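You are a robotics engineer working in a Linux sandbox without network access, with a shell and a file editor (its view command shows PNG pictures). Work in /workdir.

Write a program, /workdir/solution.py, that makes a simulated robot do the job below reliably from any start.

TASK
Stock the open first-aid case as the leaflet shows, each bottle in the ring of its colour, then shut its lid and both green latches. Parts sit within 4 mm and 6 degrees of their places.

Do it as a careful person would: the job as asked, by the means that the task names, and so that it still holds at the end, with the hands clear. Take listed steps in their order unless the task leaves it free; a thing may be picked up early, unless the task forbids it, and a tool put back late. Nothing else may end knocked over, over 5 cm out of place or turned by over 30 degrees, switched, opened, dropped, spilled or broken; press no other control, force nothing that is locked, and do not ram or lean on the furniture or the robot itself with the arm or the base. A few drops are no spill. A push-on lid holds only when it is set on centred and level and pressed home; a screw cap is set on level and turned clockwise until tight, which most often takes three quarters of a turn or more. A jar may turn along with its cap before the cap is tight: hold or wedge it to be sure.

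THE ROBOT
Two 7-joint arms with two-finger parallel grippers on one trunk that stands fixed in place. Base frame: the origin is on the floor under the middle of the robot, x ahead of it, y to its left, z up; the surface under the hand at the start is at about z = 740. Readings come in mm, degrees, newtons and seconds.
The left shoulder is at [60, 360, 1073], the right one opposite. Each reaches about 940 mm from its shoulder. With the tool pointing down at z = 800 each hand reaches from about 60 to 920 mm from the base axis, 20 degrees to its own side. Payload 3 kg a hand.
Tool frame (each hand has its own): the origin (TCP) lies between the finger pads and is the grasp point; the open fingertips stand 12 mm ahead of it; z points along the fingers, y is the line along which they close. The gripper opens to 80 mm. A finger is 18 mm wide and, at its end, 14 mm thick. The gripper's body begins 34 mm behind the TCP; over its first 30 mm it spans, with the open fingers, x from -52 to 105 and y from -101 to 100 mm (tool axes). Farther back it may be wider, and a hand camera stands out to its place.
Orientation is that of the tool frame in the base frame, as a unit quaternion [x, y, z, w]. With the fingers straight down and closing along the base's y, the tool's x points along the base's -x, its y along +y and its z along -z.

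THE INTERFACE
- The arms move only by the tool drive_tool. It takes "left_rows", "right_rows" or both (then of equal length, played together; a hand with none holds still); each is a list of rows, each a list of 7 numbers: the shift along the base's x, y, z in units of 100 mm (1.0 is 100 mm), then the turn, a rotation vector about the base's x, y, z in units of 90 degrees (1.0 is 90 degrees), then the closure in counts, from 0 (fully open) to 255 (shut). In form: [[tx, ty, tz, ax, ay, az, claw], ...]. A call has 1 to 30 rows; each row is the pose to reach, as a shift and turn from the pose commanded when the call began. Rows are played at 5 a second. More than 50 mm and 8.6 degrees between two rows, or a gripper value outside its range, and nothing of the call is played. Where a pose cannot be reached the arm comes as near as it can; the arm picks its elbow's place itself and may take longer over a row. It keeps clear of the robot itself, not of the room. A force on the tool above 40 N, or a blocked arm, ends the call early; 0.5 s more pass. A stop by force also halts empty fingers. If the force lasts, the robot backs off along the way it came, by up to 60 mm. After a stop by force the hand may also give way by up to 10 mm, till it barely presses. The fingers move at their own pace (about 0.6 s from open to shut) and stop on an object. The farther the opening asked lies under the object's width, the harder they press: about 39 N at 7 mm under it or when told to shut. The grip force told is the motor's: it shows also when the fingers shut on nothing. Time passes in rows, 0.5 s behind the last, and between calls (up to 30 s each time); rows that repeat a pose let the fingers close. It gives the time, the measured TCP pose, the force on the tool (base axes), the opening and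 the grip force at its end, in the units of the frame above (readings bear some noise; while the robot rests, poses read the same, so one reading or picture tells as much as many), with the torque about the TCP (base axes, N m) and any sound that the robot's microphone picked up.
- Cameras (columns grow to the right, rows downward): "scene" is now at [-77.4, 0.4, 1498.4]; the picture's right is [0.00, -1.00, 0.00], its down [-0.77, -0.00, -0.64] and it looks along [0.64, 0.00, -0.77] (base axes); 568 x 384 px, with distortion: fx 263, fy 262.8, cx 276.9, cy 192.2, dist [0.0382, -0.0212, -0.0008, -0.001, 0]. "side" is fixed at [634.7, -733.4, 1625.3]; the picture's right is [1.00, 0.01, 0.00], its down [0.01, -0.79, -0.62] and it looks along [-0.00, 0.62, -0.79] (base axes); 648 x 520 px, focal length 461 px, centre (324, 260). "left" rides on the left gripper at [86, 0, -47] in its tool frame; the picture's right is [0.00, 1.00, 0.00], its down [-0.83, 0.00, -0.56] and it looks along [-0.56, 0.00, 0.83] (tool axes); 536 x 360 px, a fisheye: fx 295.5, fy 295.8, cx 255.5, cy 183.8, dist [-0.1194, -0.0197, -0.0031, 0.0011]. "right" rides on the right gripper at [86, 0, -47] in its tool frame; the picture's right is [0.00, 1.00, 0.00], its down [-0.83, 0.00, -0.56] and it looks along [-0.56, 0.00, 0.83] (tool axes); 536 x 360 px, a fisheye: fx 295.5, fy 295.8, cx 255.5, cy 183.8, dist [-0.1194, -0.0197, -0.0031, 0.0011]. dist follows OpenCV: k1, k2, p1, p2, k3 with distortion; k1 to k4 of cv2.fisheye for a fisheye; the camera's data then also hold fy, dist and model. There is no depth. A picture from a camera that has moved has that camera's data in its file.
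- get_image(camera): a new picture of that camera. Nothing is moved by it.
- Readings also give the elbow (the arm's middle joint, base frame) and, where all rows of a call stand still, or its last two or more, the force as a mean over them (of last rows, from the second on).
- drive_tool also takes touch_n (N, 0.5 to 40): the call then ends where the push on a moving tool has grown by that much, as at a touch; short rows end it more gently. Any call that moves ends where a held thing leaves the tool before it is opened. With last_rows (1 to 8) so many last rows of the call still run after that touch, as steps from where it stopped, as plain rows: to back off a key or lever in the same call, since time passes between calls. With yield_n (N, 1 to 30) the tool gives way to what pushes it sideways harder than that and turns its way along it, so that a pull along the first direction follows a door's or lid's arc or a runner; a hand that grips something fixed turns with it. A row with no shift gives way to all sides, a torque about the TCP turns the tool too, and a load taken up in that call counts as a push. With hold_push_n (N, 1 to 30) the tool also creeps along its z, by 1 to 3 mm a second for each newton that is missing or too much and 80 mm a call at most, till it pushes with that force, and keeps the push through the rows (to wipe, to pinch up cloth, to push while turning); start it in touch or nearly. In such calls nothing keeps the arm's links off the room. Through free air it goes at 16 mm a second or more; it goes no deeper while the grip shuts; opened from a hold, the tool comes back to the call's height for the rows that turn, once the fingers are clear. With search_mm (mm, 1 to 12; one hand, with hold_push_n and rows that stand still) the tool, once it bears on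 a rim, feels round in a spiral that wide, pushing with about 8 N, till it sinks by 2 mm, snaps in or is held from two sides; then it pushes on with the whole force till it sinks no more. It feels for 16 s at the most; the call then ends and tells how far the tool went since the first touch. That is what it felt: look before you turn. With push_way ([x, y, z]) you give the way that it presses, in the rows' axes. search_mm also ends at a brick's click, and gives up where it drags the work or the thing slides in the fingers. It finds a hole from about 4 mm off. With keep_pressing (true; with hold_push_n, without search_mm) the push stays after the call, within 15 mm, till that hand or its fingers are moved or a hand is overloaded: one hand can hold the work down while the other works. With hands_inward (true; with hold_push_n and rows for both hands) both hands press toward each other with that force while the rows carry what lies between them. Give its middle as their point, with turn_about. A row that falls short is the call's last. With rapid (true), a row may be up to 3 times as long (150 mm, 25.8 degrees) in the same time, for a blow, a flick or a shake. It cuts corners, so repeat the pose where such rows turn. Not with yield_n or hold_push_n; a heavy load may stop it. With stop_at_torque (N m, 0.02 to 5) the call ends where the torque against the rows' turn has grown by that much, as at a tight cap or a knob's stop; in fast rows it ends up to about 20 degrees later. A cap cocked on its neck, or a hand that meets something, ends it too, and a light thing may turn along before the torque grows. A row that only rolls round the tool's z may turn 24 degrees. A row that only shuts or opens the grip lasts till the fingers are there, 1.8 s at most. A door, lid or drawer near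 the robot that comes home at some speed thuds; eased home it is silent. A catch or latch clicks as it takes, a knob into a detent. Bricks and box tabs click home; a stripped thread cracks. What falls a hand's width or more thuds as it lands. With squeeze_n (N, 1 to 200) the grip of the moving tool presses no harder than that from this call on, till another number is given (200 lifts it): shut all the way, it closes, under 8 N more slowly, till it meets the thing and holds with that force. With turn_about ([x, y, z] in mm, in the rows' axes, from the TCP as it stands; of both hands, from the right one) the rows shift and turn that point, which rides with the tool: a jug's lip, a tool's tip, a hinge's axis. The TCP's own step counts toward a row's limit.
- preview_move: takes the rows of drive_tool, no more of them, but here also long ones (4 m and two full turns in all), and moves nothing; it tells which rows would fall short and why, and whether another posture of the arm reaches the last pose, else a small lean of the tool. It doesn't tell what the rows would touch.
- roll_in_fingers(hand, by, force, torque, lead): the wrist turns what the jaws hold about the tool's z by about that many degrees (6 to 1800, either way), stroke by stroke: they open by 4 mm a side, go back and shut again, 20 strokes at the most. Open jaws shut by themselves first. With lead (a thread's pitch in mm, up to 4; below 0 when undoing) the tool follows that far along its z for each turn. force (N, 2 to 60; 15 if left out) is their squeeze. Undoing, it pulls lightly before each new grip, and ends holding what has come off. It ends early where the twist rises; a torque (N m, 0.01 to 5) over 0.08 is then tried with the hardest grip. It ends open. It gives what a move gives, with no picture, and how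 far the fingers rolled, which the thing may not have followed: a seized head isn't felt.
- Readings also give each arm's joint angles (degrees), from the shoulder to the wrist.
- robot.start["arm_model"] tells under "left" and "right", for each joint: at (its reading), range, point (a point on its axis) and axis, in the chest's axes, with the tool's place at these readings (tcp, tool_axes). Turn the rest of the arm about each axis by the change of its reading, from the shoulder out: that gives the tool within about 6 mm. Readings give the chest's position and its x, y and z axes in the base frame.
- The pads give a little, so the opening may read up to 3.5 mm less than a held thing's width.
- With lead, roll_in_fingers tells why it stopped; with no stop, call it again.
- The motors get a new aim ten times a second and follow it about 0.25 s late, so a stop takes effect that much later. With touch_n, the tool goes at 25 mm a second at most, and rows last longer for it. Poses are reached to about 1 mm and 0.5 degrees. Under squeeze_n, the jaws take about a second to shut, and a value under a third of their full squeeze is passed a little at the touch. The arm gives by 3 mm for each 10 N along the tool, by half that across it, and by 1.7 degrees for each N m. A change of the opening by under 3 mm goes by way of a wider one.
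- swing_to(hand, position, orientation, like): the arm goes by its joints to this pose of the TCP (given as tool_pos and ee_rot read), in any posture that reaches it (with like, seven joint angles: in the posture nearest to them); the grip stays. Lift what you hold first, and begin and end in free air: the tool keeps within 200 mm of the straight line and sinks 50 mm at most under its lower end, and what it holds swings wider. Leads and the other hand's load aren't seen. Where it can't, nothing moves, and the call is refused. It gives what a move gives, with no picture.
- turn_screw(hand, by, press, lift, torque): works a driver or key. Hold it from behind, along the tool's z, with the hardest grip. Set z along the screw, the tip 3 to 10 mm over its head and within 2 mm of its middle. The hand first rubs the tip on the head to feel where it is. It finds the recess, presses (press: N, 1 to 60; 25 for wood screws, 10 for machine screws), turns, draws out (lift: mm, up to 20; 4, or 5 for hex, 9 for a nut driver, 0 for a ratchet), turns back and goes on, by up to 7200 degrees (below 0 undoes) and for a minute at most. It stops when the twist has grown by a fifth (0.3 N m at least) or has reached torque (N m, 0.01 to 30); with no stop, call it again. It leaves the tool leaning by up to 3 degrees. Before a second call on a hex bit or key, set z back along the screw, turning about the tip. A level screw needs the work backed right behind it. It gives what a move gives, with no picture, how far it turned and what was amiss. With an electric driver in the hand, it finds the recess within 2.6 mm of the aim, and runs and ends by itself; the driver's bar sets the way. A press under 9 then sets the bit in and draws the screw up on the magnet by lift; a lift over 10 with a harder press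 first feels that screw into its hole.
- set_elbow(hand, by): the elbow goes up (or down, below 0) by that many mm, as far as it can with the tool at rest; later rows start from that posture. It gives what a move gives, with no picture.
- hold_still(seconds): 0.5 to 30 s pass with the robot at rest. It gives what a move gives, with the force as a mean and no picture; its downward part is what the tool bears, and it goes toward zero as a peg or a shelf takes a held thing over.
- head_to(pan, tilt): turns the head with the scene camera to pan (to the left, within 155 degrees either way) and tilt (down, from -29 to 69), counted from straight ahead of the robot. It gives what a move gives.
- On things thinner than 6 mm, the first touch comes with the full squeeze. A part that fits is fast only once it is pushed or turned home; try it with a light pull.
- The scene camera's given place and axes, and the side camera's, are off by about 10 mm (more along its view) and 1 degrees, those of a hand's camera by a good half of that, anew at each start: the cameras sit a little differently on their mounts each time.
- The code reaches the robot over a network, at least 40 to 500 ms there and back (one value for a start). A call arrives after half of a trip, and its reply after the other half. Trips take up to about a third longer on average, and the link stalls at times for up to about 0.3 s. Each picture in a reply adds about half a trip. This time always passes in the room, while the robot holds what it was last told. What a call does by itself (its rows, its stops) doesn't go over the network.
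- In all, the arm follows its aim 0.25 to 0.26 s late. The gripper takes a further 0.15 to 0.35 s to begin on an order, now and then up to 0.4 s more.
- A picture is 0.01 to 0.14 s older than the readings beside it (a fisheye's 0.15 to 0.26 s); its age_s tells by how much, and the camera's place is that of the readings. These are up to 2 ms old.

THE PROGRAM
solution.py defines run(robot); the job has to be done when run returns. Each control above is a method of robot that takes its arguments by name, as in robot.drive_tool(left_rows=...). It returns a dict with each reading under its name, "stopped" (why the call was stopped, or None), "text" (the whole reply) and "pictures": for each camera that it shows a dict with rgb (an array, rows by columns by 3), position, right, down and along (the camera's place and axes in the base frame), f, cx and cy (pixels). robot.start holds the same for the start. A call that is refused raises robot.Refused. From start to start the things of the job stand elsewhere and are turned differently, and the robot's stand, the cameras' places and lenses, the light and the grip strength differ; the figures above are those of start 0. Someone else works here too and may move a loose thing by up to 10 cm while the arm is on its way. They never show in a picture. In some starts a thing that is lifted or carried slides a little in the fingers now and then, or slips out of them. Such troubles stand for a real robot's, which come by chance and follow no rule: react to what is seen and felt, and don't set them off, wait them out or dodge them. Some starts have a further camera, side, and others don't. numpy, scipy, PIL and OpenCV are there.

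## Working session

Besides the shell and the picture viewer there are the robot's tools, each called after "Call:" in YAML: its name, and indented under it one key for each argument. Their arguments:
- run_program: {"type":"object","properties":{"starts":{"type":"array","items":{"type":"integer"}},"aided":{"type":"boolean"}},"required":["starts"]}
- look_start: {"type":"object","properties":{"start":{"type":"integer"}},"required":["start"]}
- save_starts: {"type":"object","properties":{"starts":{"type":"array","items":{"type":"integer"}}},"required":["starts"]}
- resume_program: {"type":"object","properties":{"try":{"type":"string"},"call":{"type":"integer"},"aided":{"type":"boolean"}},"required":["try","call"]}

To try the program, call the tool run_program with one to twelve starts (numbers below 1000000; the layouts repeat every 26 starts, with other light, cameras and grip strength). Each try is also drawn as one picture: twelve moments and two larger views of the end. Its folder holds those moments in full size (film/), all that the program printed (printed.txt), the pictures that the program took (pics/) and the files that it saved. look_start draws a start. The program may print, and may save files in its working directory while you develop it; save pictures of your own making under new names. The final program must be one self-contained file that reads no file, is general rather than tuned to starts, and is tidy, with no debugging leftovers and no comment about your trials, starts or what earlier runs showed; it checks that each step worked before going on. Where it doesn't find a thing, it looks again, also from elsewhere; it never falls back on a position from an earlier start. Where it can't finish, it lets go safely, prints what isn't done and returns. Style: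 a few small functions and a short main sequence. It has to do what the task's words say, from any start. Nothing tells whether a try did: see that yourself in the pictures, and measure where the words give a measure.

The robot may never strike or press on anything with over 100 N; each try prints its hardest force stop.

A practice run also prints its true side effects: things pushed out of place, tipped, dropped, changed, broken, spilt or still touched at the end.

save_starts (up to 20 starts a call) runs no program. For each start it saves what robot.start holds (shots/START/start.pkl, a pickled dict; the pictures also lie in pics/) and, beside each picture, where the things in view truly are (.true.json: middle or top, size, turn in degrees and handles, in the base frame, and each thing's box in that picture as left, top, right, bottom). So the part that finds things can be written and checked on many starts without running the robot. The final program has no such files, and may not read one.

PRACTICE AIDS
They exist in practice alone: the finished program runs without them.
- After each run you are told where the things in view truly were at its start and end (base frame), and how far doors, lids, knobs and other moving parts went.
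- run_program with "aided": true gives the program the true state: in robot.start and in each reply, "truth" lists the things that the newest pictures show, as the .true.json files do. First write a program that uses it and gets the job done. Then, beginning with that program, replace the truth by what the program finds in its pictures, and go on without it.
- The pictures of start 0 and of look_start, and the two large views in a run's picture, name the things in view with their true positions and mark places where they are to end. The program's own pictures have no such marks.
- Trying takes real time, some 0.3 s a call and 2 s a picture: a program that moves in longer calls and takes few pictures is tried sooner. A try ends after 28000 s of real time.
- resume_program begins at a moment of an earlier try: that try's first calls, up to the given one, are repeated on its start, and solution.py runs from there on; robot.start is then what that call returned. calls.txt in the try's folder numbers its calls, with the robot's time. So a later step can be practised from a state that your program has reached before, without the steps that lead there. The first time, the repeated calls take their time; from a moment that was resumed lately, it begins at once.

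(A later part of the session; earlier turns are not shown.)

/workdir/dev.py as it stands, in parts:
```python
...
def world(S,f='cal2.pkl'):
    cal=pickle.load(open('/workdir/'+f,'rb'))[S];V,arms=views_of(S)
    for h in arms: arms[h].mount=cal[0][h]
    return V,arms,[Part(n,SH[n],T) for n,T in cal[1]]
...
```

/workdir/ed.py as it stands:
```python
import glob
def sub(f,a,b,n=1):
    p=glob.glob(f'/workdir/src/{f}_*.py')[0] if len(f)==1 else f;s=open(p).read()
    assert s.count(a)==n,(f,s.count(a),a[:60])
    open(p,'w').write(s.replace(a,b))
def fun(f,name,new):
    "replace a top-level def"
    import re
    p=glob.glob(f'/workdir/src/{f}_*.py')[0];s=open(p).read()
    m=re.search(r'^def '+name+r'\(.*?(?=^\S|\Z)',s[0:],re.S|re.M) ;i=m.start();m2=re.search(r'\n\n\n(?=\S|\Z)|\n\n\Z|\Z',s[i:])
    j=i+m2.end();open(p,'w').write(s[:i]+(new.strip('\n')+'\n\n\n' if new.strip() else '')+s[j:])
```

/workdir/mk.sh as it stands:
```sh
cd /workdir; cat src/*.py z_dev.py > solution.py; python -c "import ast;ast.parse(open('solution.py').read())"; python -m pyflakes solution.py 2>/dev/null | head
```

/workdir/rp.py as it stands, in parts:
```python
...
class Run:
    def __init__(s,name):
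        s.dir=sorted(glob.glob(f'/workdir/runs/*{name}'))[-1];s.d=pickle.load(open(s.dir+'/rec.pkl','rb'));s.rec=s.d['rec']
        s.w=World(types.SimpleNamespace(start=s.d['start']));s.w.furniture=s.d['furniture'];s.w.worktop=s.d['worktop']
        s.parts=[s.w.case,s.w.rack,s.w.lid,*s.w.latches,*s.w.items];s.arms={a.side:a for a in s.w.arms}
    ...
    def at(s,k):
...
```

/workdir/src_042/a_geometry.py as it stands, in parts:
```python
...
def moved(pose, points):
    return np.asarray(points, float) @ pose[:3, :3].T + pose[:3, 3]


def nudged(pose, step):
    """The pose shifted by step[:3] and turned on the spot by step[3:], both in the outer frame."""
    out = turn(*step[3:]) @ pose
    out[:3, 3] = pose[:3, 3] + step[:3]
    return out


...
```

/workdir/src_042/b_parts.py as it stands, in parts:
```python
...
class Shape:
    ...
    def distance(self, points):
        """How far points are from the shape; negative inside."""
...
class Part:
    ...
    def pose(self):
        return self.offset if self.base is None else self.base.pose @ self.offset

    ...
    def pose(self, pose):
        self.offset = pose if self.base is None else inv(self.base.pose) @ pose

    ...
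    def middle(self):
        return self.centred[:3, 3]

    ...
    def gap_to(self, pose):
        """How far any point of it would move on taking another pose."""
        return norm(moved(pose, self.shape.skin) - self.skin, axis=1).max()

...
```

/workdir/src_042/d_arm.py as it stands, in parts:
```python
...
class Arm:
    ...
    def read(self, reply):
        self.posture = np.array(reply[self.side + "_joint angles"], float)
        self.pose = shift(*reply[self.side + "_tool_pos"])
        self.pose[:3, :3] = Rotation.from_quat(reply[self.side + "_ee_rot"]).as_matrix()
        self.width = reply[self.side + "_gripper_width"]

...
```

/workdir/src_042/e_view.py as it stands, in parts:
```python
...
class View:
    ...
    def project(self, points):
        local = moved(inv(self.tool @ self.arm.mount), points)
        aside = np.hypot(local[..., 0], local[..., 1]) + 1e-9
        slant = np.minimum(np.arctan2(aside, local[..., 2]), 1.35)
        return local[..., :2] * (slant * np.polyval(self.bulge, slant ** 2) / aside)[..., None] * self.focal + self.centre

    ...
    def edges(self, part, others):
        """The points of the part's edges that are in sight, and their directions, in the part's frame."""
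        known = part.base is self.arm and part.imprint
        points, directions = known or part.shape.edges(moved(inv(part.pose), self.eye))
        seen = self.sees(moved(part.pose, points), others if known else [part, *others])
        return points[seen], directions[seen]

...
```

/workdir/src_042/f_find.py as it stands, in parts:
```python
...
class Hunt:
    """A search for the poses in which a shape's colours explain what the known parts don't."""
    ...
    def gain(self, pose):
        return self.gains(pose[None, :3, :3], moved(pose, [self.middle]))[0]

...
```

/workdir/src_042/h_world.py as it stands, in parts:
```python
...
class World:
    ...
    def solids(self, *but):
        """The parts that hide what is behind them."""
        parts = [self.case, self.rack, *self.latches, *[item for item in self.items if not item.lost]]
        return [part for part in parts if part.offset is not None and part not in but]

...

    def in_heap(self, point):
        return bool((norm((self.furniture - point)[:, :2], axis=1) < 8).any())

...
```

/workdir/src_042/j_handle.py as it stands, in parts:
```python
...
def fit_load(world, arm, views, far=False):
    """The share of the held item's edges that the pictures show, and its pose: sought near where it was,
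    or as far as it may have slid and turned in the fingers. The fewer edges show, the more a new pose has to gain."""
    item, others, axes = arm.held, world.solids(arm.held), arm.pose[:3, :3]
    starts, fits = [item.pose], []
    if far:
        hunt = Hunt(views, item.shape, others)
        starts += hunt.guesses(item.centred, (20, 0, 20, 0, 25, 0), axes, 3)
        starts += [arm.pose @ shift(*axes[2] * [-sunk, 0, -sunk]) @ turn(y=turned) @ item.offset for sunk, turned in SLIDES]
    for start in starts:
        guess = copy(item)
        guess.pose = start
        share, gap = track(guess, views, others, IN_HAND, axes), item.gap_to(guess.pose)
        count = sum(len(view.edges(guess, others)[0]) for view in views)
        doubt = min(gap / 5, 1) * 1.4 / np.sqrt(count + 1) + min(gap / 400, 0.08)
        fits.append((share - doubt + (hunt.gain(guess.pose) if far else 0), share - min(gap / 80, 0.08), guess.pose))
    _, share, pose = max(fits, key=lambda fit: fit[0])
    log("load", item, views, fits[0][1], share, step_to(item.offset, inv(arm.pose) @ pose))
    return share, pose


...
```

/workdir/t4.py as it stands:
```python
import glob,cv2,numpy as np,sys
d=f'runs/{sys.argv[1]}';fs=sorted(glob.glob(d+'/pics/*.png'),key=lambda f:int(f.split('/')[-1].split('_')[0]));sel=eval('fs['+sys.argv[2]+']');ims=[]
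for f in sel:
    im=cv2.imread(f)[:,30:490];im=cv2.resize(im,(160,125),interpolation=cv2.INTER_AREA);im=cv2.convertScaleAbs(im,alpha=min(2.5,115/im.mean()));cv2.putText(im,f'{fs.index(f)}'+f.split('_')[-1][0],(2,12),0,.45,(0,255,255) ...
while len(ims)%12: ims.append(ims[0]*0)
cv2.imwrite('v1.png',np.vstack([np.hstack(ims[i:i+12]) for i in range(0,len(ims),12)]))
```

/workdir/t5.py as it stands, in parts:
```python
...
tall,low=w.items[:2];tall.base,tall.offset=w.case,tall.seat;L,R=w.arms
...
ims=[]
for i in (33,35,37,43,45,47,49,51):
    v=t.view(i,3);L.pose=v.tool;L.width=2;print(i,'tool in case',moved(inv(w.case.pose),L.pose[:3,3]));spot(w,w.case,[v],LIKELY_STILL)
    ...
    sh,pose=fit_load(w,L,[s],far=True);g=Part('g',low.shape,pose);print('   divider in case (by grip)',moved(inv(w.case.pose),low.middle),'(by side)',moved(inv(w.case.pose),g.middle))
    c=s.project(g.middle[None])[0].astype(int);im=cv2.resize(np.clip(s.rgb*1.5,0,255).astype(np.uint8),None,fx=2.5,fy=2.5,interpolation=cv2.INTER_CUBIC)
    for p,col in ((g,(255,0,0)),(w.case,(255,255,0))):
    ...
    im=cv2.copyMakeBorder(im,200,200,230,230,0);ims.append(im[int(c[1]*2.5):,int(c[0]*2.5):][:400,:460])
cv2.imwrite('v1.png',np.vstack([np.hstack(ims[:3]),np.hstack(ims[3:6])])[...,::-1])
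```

```bash
cd /workdir && cat > t6.py <<'E'
from rp import *
import re
for d in sorted(glob.glob('runs/04[01]_*')+glob.glob('runs/03[689]_*')):
    if not os.path.exists(d+'/rec.pkl'): continue
    r=Run(d.split('/')[1]);mins=[]
    for k,x in enumerate(r.rec):
        if x['tag']!='load': continue
        m=re.search(r'(-?[\d.]+) (-?[\d.]+) \[([^\]]*)\]',x['line']);st=np.array(m.group(3).split(),float);sh=float(m.group(2))
        side=any(v['side']!=x['bases'][x['idx']] for v in x['views'])
        if not side: continue
        w,it,V=r.at(k);it.imprint=None
        arm=it.base
        o=w.solids(it)
        c0=sum(len(v.edges(it,o)[0]) for v in V);cl=sum(len(v.edges(it,o+[w.lid])[0]) for v in V)
        g=copy(it);g.offset=nudged(it.offset,st);c1=sum(len(v.edges(g,o)[0]) for v in V);c1l=sum(len(v.edges(g,o+[w.lid])[0]) for v in V)
        if it.gap_to(g.pose)>7 or c1l<25: print(d[5:],x['line'][:100],'n',c0,cl,'->',c1,c1l,flush=True)
E
timeout 500 python t6.py 2>&1 | tail -120
```

```text
036_start100 595s #91 load iodine bottle 0.49 0.57 [1.3 -0.0 -1.3 0.0 0.8 -0.0] n 9 9 -> 9 9
036_start101 163s #8 load low divider 0.71 0.72 [-0.2 0.0 6.0 -0.1 -0.8 0.2] n 79 79 -> 83 83
036_start102 1255s #242 load blue roll 0.44 0.44 [-0.7 0.0 0.9 -0.1 1.5 0.0] n 36 18 -> 34 15
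036_start103 154s #6 load low divider 0.69 0.69 [-0.2 0.2 -0.9 -0.2 0.5 0.1] n 73 10 -> 71 9
036_start103 170s #10 load low divider 0.69 0.71 [1.2 0.1 0.8 -0.0 -1.0 -0.3] n 80 18 -> 79 18
036_start103 195s #14 load low divider 0.46 0.46 [-0.3 0.0 -0.4 -0.0 -0.8 0.0] n 28 3 -> 28 3
036_start103 302s #35 load tall divider 0.64 0.63 [-0.3 -0.2 -0.5 0.1 -0.5 -0.0] n 52 16 -> 53 16
036_start93 156s #8 load low divider 0.64 0.64 [1.0 -0.1 -0.3 0.1 0.7 -0.1] n 70 8 -> 70 8
036_start93 165s #12 load low divider 0.64 0.65 [-0.1 0.0 -0.4 0.0 0.2 0.0] n 63 0 -> 63 0
036_start93 300s #35 load tall divider 0.38 0.38 [-1.9 -0.0 -0.9 -0.0 0.3 0.1] n 41 7 -> 39 7
036_start94 1532s #297 load beige roll 0.56 0.56 [1.4 -0.0 -0.3 -0.1 0.5 0.0] n 21 21 -> 19 19
036_start97 1408s #302 load beige roll 0.23 0.57 [0.6 0.1 13.6 -0.2 0.4 0.0] n 69 69 -> 102 102
036_start98 549s #96 load iodine bottle 0.62 0.62 [1.6 -0.1 -0.2 0.2 1.1 0.0] n 32 24 -> 31 23
038_start106 421s #71 load bottle carrier 0.19 0.42 [4.3 0.3 16.9 0.7 -3.3 1.8] n 1076 1076 -> 1129 1129
038_start111 189s #16 load low divider 0.57 0.57 [0.2 0.1 0.7 -0.0 0.4 -0.0] n 43 43 -> 24 24
038_start119 143s #8 load low divider 0.66 0.69 [0.8 -0.1 -0.4 0.1 0.4 -0.1] n 73 10 -> 71 10
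038_start119 150s #12 load low divider 0.64 0.64 [0.7 -0.1 0.3 0.1 0.2 0.1] n 62 0 -> 62 0
038_start119 223s #25 load tall divider 0.77 0.80 [-0.4 -0.5 5.9 0.5 -1.1 -0.1] n 85 77 -> 88 78
038_start119 252s #33 load tall divider 0.51 0.51 [-0.4 0.0 0.5 -0.0 -0.6 0.0] n 38 10 -> 29 6
038_start123 241s #27 load tall divider 0.67 0.69 [3.5 0.3 -4.0 -0.4 2.5 -0.1] n 90 90 -> 87 87
038_start123 376s #50 load tall divider 0.67 0.67 [3.9 0.4 -5.0 -0.5 4.7 0.0] n 90 90 -> 87 87
038_start123 468s #69 load tall divider 0.67 0.68 [9.2 0.3 -4.1 -0.4 5.6 -0.1] n 91 91 -> 83 83
039_start27 260s #20 load low divider 0.45 0.45 [0.2 -0.0 1.4 0.0 0.3 0.0] err[-1.5 1.8 1.7] n 16 16 -> 18 18
039_start35 144s #8 load low divider 0.60 0.60 [-0.5 -0.1 -0.2 0.1 0.0 -0.0] err[0.0 -0.4 -0.2] n 60 1 -> 59 1
039_start35 157s #12 load low divider 0.69 0.74 [1.5 -0.0 -0.1 0.1 -0.3 -0.1] err[0.1 -0.6 -0.1] n 78 0 -> 77 0
039_start35 188s #17 load low divider 0.50 0.51 [-0.3 -0.1 -0.2 0.0 -0.7 -0.0] err[-0.2 1.4 -0.2] n 27 0 -> 26 0
039_start35 283s #37 load tall divider 0.65 0.65 [0.4 -0.0 1.4 -0.0 0.7 0.0] err[-0.3 2.6 -0.3] n 32 24 -> 26 20
039_start35 344s #48 load tall divider 0.31 0.70 [-5.5 0.2 -9.4 -0.2 -6.2 0.4] err[0.4 -2.0 -8.5] n 94 94 -> 92 92
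039_start35 800s #131 load iodine bottle 0.54 0.57 [1.2 0.0 7.9 -0.0 -0.2 0.1] err[-0.4 -0.0 9.3] n 54 54 -> 59 59
039_start40 1854s #287 load beige roll 0.63 0.63 [0.9 0.1 1.7 -0.0 -0.7 0.0] n 20 20 -> 22 22
039_start41 148s #8 load low divider 0.58 0.63 [0.4 -0.1 0.1 0.0 -0.6 -0.3] err[0.1 0.6 0.1] n 72 10 -> 71 10
039_start41 156s #12 load low divider 0.56 0.56 [0.4 0.0 -0.9 -0.1 0.2 0.0] err[0.2 0.4 -0.3] n 63 0 -> 61 0
039_start41 288s #35 load tall divider 0.55 0.55 [-0.3 0.0 -0.9 -0.0 -0.5 -0.0] err[-0.2 1.9 -0.8] n 50 21 -> 52 21
039_start41 2052s #322 load beige roll 0.31 0.61 [1.8 -0.4 13.9 0.5 -1.8 -0.1] n 119 119 -> 158 158
039_start48 579s #93 load iodine bottle 0.57 0.58 [-6.6 -0.0 -13.1 0.0 3.1 -0.0] err[-2.2 -0.2 0.4] n 13 13 -> 32 32
039_start48 612s #96 load iodine bottle 0.38 0.63 [8.6 -0.4 10.7 0.1 -3.1 -0.1] err[10.1 -0.0 10.4] n 116 116 -> 130 130
039_start48 652s #105 load iodine bottle 0.53 0.53 [-2.0 0.0 1.6 -0.0 -1.2 0.0] err[1.2 0.0 0.8] n 8 8 -> 8 8
040_start32 238s #28 load tall divider 0.70 0.72 [0.3 0.1 7.7 -0.1 0.3 -0.0] err[0.4 0.5 9.0] n 94 94 -> 95 95
040_start37 1562s #184 load spirit bottle 0.27 0.36 [-2.8 -0.1 12.3 0.1 4.6 0.2] err[-1.5 3.2 4.1] n 51 51 -> 56 56
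040_start37 1630s #198 load spirit bottle 0.53 0.53 [0.5 0.1 2.0 -0.1 0.9 -0.1] err[0.8 5.2 -5.4] n 17 17 -> 16 16
040_start37 1666s #201 load spirit bottle 0.29 0.52 [1.5 0.1 -7.7 -0.1 1.9 -0.1] err[1.1 -1.7 -9.1] n 150 150 -> 160 160
040_start41 146s #8 load low divider 0.57 0.60 [0.5 -0.1 -0.0 0.1 -0.1 -0.3] err[0.4 -0.3 -0.3] n 73 10 -> 72 10
040_start42 254s #14 load tall divider 0.52 0.71 [3.3 0.2 -7.3 -0.2 1.3 0.1] err[4.4 0.1 -6.1] n 108 108 -> 106 106
040_start42 578s #54 load low divider 0.33 0.66 [4.2 -0.0 6.6 -0.0 -0.1 0.0] err[0.7 0.3 5.3] n 44 44 -> 51 51
040_start51 139s #6 load low divider 0.62 0.62 [-0.5 0.0 -0.9 -0.0 0.2 0.1] err[0.0 -0.2 0.1] n 72 9 -> 70 8
040_start51 149s #10 load low divider 0.65 0.66 [1.8 0.0 1.3 -0.0 -0.3 -0.1] err[0.4 -0.1 0.5] n 79 0 -> 77 0
040_start51 276s #34 load tall divider 0.67 0.67 [-0.2 -0.0 -0.1 0.0 -0.1 -0.0] err[-0.1 1.2 -0.1] n 52 16 -> 52 16
040_start51 748s #106 load iodine bottle 0.29 0.39 [-9.3 -0.0 -12.3 -0.0 -17.1 0.0] err[-0.9 1.9 -1.4] n 118 118 -> 122 122
041_start127 188s #16 load low divider 0.57 0.57 [-0.0 -0.0 1.9 0.0 -0.0 -0.0] n 24 24 -> 21 21
041_start128 149s #8 load low divider 0.56 0.58 [3.1 -0.1 4.2 0.3 5.0 -0.0] n 111 111 -> 110 110
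041_start128 601s #103 load lotion bottle 0.52 0.69 [-8.8 0.1 10.4 -0.1 0.4 -0.1] n 107 107 -> 125 125
041_start129 177s #17 load low divider 0.43 0.48 [0.1 -0.1 3.3 0.1 0.4 -0.0] n 30 14 -> 32 14
041_start147 534s #81 load bottle carrier 0.50 0.50 [7.3 -0.1 -0.9 -0.1 1.9 -0.2] n 112 112 -> 181 181
```

```bash
cd /workdir && python - <<'E'
from ed import *
sub('j',"    starts, fits = [item.pose], []\n    if far:","    starts, fits = [item.pose], [(-np.inf, 0, item.pose)]\n    if far:")
sub('j',"        fits.append((share - doubt + (hunt.gain(guess.pose) if far else 0), share - min(gap / 80, 0.08), guess.pose))",
"        if gap < 5 or count > 25:\n            fits.append((share - doubt + (hunt.gain(guess.pose) if far else 0), share - min(gap / 80, 0.08), guess.pose))")
sub('j','log("load", item, views, fits[0][1], share','log("load", item, views, fits[:2][-1][1], share')
E
sed -i 's/for i in (33,35,37,43,45,47,49,51)/for i in (33,35,37,43,45,47,49,51)/' t5.py; python t5.py 2>&1 | grep -v "spot" | tail -40; python t4.py 042_start145 28:100
```

```text
16 0.52973527
[667.49  52.43 779.68] 174.94352628093847
offset [[-1.   -0.   -0.   -1.23]
 [-0.    1.   -0.    0.52]
 [ 0.   -0.   -1.   65.51]
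 [ 0.    0.    0.    1.  ]]
33 tool in case [ 33.42  -1.12 191.17]
    load tall divider 0.6749643878735965 0.6963155500795739 [ 1.55 -0.13 -2.12  0.07  0.33  0.04]
   divider in case (by grip) [ 33.04   0.39 159.66] (by side) [ 33.14  -0.97 161.77]
35 tool in case [ 33.08  -0.4  144.35]
    load tall divider 0.5820486354513975 0.5984699 [-0.66  0.02 -6.11  0.13 -0.74 -0.19]
   divider in case (by grip) [ 32.51   1.43 112.87] (by side) [ 32.43   1.54 118.98]
37 tool in case [33.83 -0.27 74.15]
    load tall divider 0.38894614670694205 0.6334134 [ 54.73  -0.09 -37.39   0.09  28.45   0.09]
   divider in case (by grip) [33.21  2.17 42.71] (by side) [ 33.67 -37.55  74.54]
43 tool in case [ 33.46   0.19 189.63]
    load tall divider 0.683057203556152 0.7657404474003383 [ 0.23 -0.07 -4.4   0.05  0.52 -0.28]
   divider in case (by grip) [ 27.39  -0.79 158.1 ] (by side) [ 27.37  -0.93 162.49]
45 tool in case [ 34.59   3.52 145.31]
    load tall divider 0.6409745340957668 0.7659551318090457 [-0.76  0.46 -0.71 -0.54 -1.23  0.03]
   divider in case (by grip) [ 34.73   2.41 113.78] (by side) [ 34.87   2.38 114.48]
47 tool in case [34.58  3.93 79.43]
    load tall divider 0.30696126226559595 0.5087861 [-59.92  -0.04 -30.42   0.07 -29.52   0.02]
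   divider in case (by grip) [34.42  3.7  47.89] (by side) [ 34.74 -40.22  72.63]
49 tool in case [ 34.25   3.68 146.47]
    load tall divider 0.628458988846396 0.7053036460038785 [-0.46  0.41  0.19 -0.48 -1.97  0.04]
   divider in case (by grip) [ 34.82  -1.39 114.93] (by side) [ 34.94  -0.68 114.74]
51 tool in case [34.48  0.05 71.05]
    load tall divider 0.2922231747371309 0.48706895 [-54.24   0.01 -40.64  -0.02 -28.64   0.  ]
   divider in case (by grip) [34.31 -0.88 39.52] (by side) [ 35.14 -39.38  75.44]
```

```bash
cd /workdir && cat >> t5.py <<'E'
E
python - <<'E' 2>&1 | grep -v spot | tail -30
s=open('/workdir/t5.py').read()
s=s.replace("    c=s.project(g.middle[None])","""    o=w.solids(low);H=Hunt([s],low.shape,o)
    print('    counts',len(s.edges(low,o)[0]),len(s.edges(g,o)[0]),'lid',len(s.edges(low,o+[w.lid])[0]),len(s.edges(g,o+[w.lid])[0]),'gain',H.gain(low.pose),H.gain(g.pose),'tcp dist',g.shape.distance(moved(inv(g.pose),[L.pose[:3,3]])))
    q=moved(inv(w.case.pose),g.skin);print('    outside, low',((abs(q[:,1])>86)&(q[:,2]<70)).sum(), q[abs(q[:,1])>80,2].min(initial=999))
    c=s.project(g.middle[None])""").replace("cv2.imwrite('v1.png'","cv2.imwrite('v3.png'")
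exec(s)
E
```

```text
37 tool in case [33.83 -0.27 74.15]
    load tall divider 0.38894614670694205 0.6334134 [ 54.73  -0.09 -37.39   0.09  28.45   0.09]
   divider in case (by grip) [33.21  2.17 42.71] (by side) [ 33.67 -37.55  74.54]
    counts 43 39 lid 14 14 gain -0.004678570451879612 0.009269627780212522 tcp dist [-1.29]
    outside, low 30 58.43286589822537
43 tool in case [ 33.46   0.19 189.63]
    load tall divider 0.683057203556152 0.7657404474003383 [ 0.23 -0.07 -4.4   0.05  0.52 -0.28]
   divider in case (by grip) [ 27.39  -0.79 158.1 ] (by side) [ 27.37  -0.93 162.49]
    counts 86 83 lid 77 76 gain 0.05520048233609117 0.04878179847964742 tcp dist [-1.19]
    outside, low 0 166.64675441239012
45 tool in case [ 34.59   3.52 145.31]
    load tall divider 0.6409745340957668 0.7659551318090457 [-0.76  0.46 -0.71 -0.54 -1.23  0.03]
   divider in case (by grip) [ 34.73   2.41 113.78] (by side) [ 34.87   2.38 114.48]
    counts 82 79 lid 54 53 gain 0.018445570549000586 0.019082013070110874 tcp dist [-1.33]
    outside, low 0 80.19380979759615
47 tool in case [34.58  3.93 79.43]
    load tall divider 0.30696126226559595 0.5087861 [-59.92  -0.04 -30.42   0.07 -29.52   0.02]
   divider in case (by grip) [34.42  3.7  47.89] (by side) [ 34.74 -40.22  72.63]
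    counts 40 40 lid 16 13 gain -0.013281857991467411 0.014287656601638657 tcp dist [-1.06]
    outside, low 34 55.48094802051526
49 tool in case [ 34.25   3.68 146.47]
    load tall divider 0.628458988846396 0.7053036460038785 [-0.46  0.41  0.19 -0.48 -1.97  0.04]
   divider in case (by grip) [ 34.82  -1.39 114.93] (by side) [ 34.94  -0.68 114.74]
    counts 82 76 lid 58 57 gain 0.024615257647621555 0.03307017678848069 tcp dist [-1.32]
    outside, low 0 81.80605772823935
51 tool in case [34.48  0.05 71.05]
    load tall divider 0.2922231747371309 0.48706895 [-54.24   0.01 -40.64  -0.02 -28.64   0.  ]
   divider in case (by grip) [34.31 -0.88 39.52] (by side) [ 35.14 -39.38  75.44]
    counts 32 37 lid 13 10 gain -0.012094559976879806 0.013565488350659977 tcp dist [-1.06]
    outside, low 25 58.981265656238975
```

```bash
cd /workdir && python - <<'E'
from ed import *
sub('j',"        if gap < 5 or count > 25:\n","        if not world.pierces(guess):\n")
sub('h',"    def in_heap(self, point):",'''    def pierces(self, part):
        """Whether a part would reach through a wall of the case."""
        points = moved(inv(self.case.pose), part.skin)
        beyond = (abs(points[points[:, 2] < 70, :2]) - (137, 82)).max(1)
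        return (beyond > 4).any() and (beyond < -4).any()

    def in_heap(self, point):''')
E
python - <<'E' 2>&1 | grep -v spot | tail -30
s=open('/workdir/t5.py').read().replace("cv2.imwrite('v1.png'","cv2.imwrite('v3.png'")
exec(s)
E
```

```text
16 0.52973527
[667.49  52.43 779.68] 174.94352628093847
offset [[-1.   -0.   -0.   -1.23]
 [-0.    1.   -0.    0.52]
 [ 0.   -0.   -1.   65.51]
 [ 0.    0.    0.    1.  ]]
33 tool in case [ 33.42  -1.12 191.17]
    load tall divider 0.6749643878735965 0.6963155500795739 [ 1.55 -0.13 -2.12  0.07  0.33  0.04]
   divider in case (by grip) [ 33.04   0.39 159.66] (by side) [ 33.14  -0.97 161.77]
35 tool in case [ 33.08  -0.4  144.35]
    load tall divider 0.5820486354513975 0.5984699 [-0.66  0.02 -6.11  0.13 -0.74 -0.19]
   divider in case (by grip) [ 32.51   1.43 112.87] (by side) [ 32.43   1.54 118.98]
37 tool in case [33.83 -0.27 74.15]
    load tall divider 0.38894614670694205 0.38894614670694205 [-1.1  -0.08 -1.7   0.06  1.02  0.04]
   divider in case (by grip) [33.21  2.17 42.71] (by side) [33.27  3.81 44.46]
43 tool in case [ 33.46   0.19 189.63]
    load tall divider 0.683057203556152 0.7657404474003383 [ 0.23 -0.07 -4.4   0.05  0.52 -0.28]
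   divider in case (by grip) [ 27.39  -0.79 158.1 ] (by side) [ 27.37  -0.93 162.49]
45 tool in case [ 34.59   3.52 145.31]
    load tall divider 0.6409745340957668 0.7659551318090457 [-0.76  0.46 -0.71 -0.54 -1.23  0.03]
   divider in case (by grip) [ 34.73   2.41 113.78] (by side) [ 34.87   2.38 114.48]
47 tool in case [34.58  3.93 79.43]
    load tall divider 0.30696126226559595 0.39678215062073857 [-1.5   0.15  0.18 -0.09 -1.6  -0.06]
   divider in case (by grip) [34.42  3.7  47.89] (by side) [34.5   3.16 47.68]
49 tool in case [ 34.25   3.68 146.47]
    load tall divider 0.628458988846396 0.7053036460038785 [-0.46  0.41  0.19 -0.48 -1.97  0.04]
   divider in case (by grip) [ 34.82  -1.39 114.93] (by side) [ 34.94  -0.68 114.74]
51 tool in case [34.48  0.05 71.05]
    load tall divider 0.2922231747371309 0.3287341 [-6.    0.02  1.1   0.07 -2.82  0.13]
   divider in case (by grip) [34.31 -0.88 39.52] (by side) [34.35 -5.19 38.32]
```

View /workdir/v1.png

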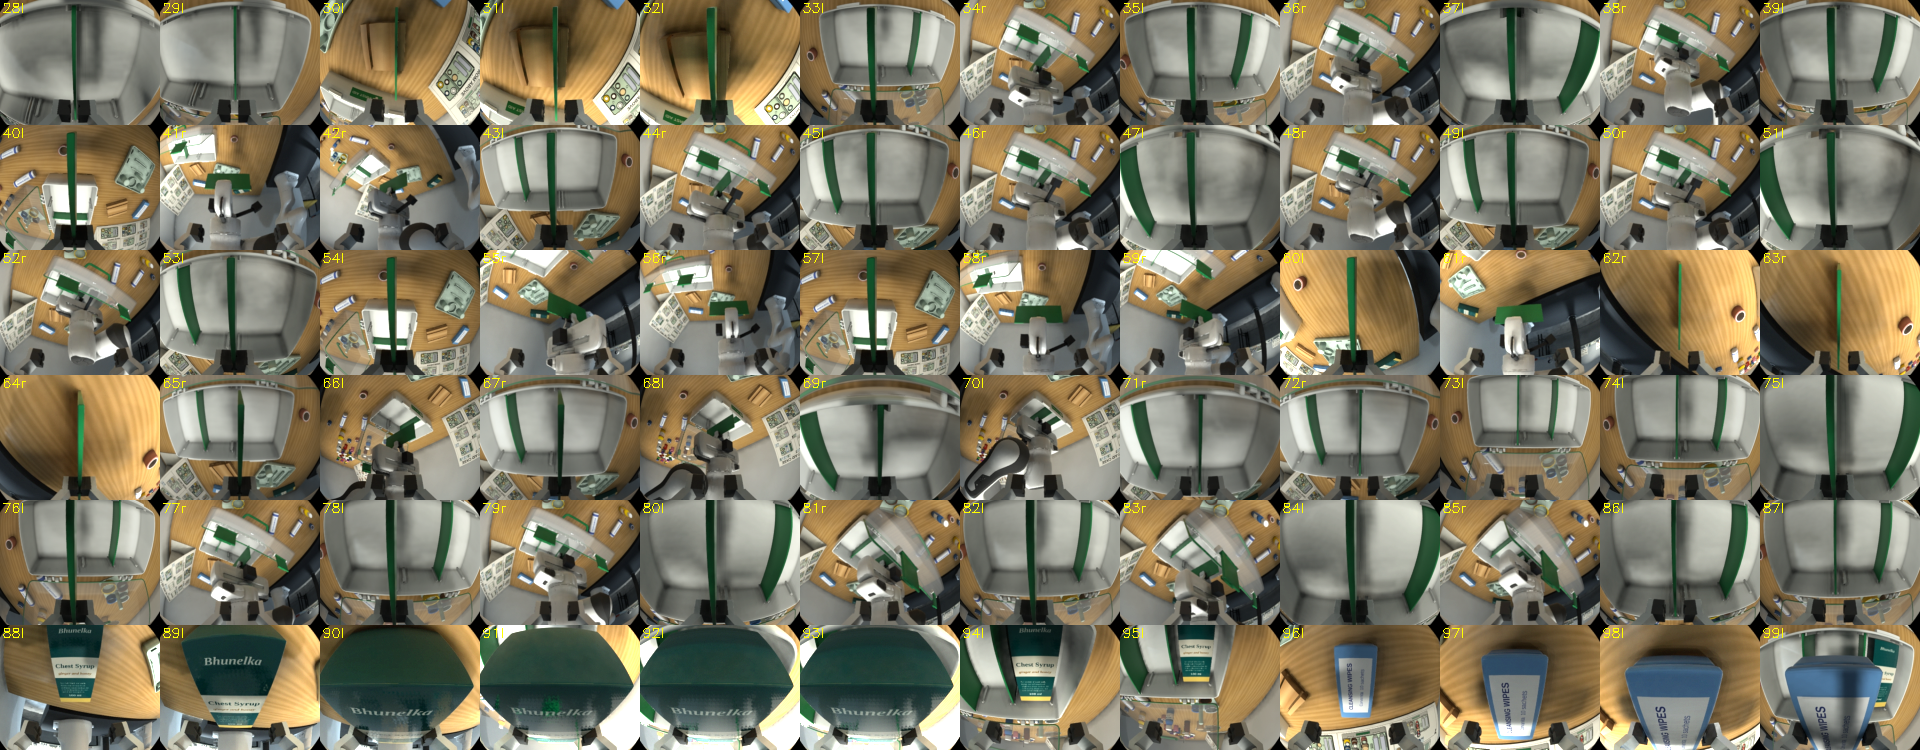

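```bash
cd /workdir && sh mk.sh; grep -n "^DROP" z_dev.py
```

```text
41:DROP=0.0
65:DROP=0.0;SEED=2;FIRSTS=[0,0,0,2,4,5,9,10]
```

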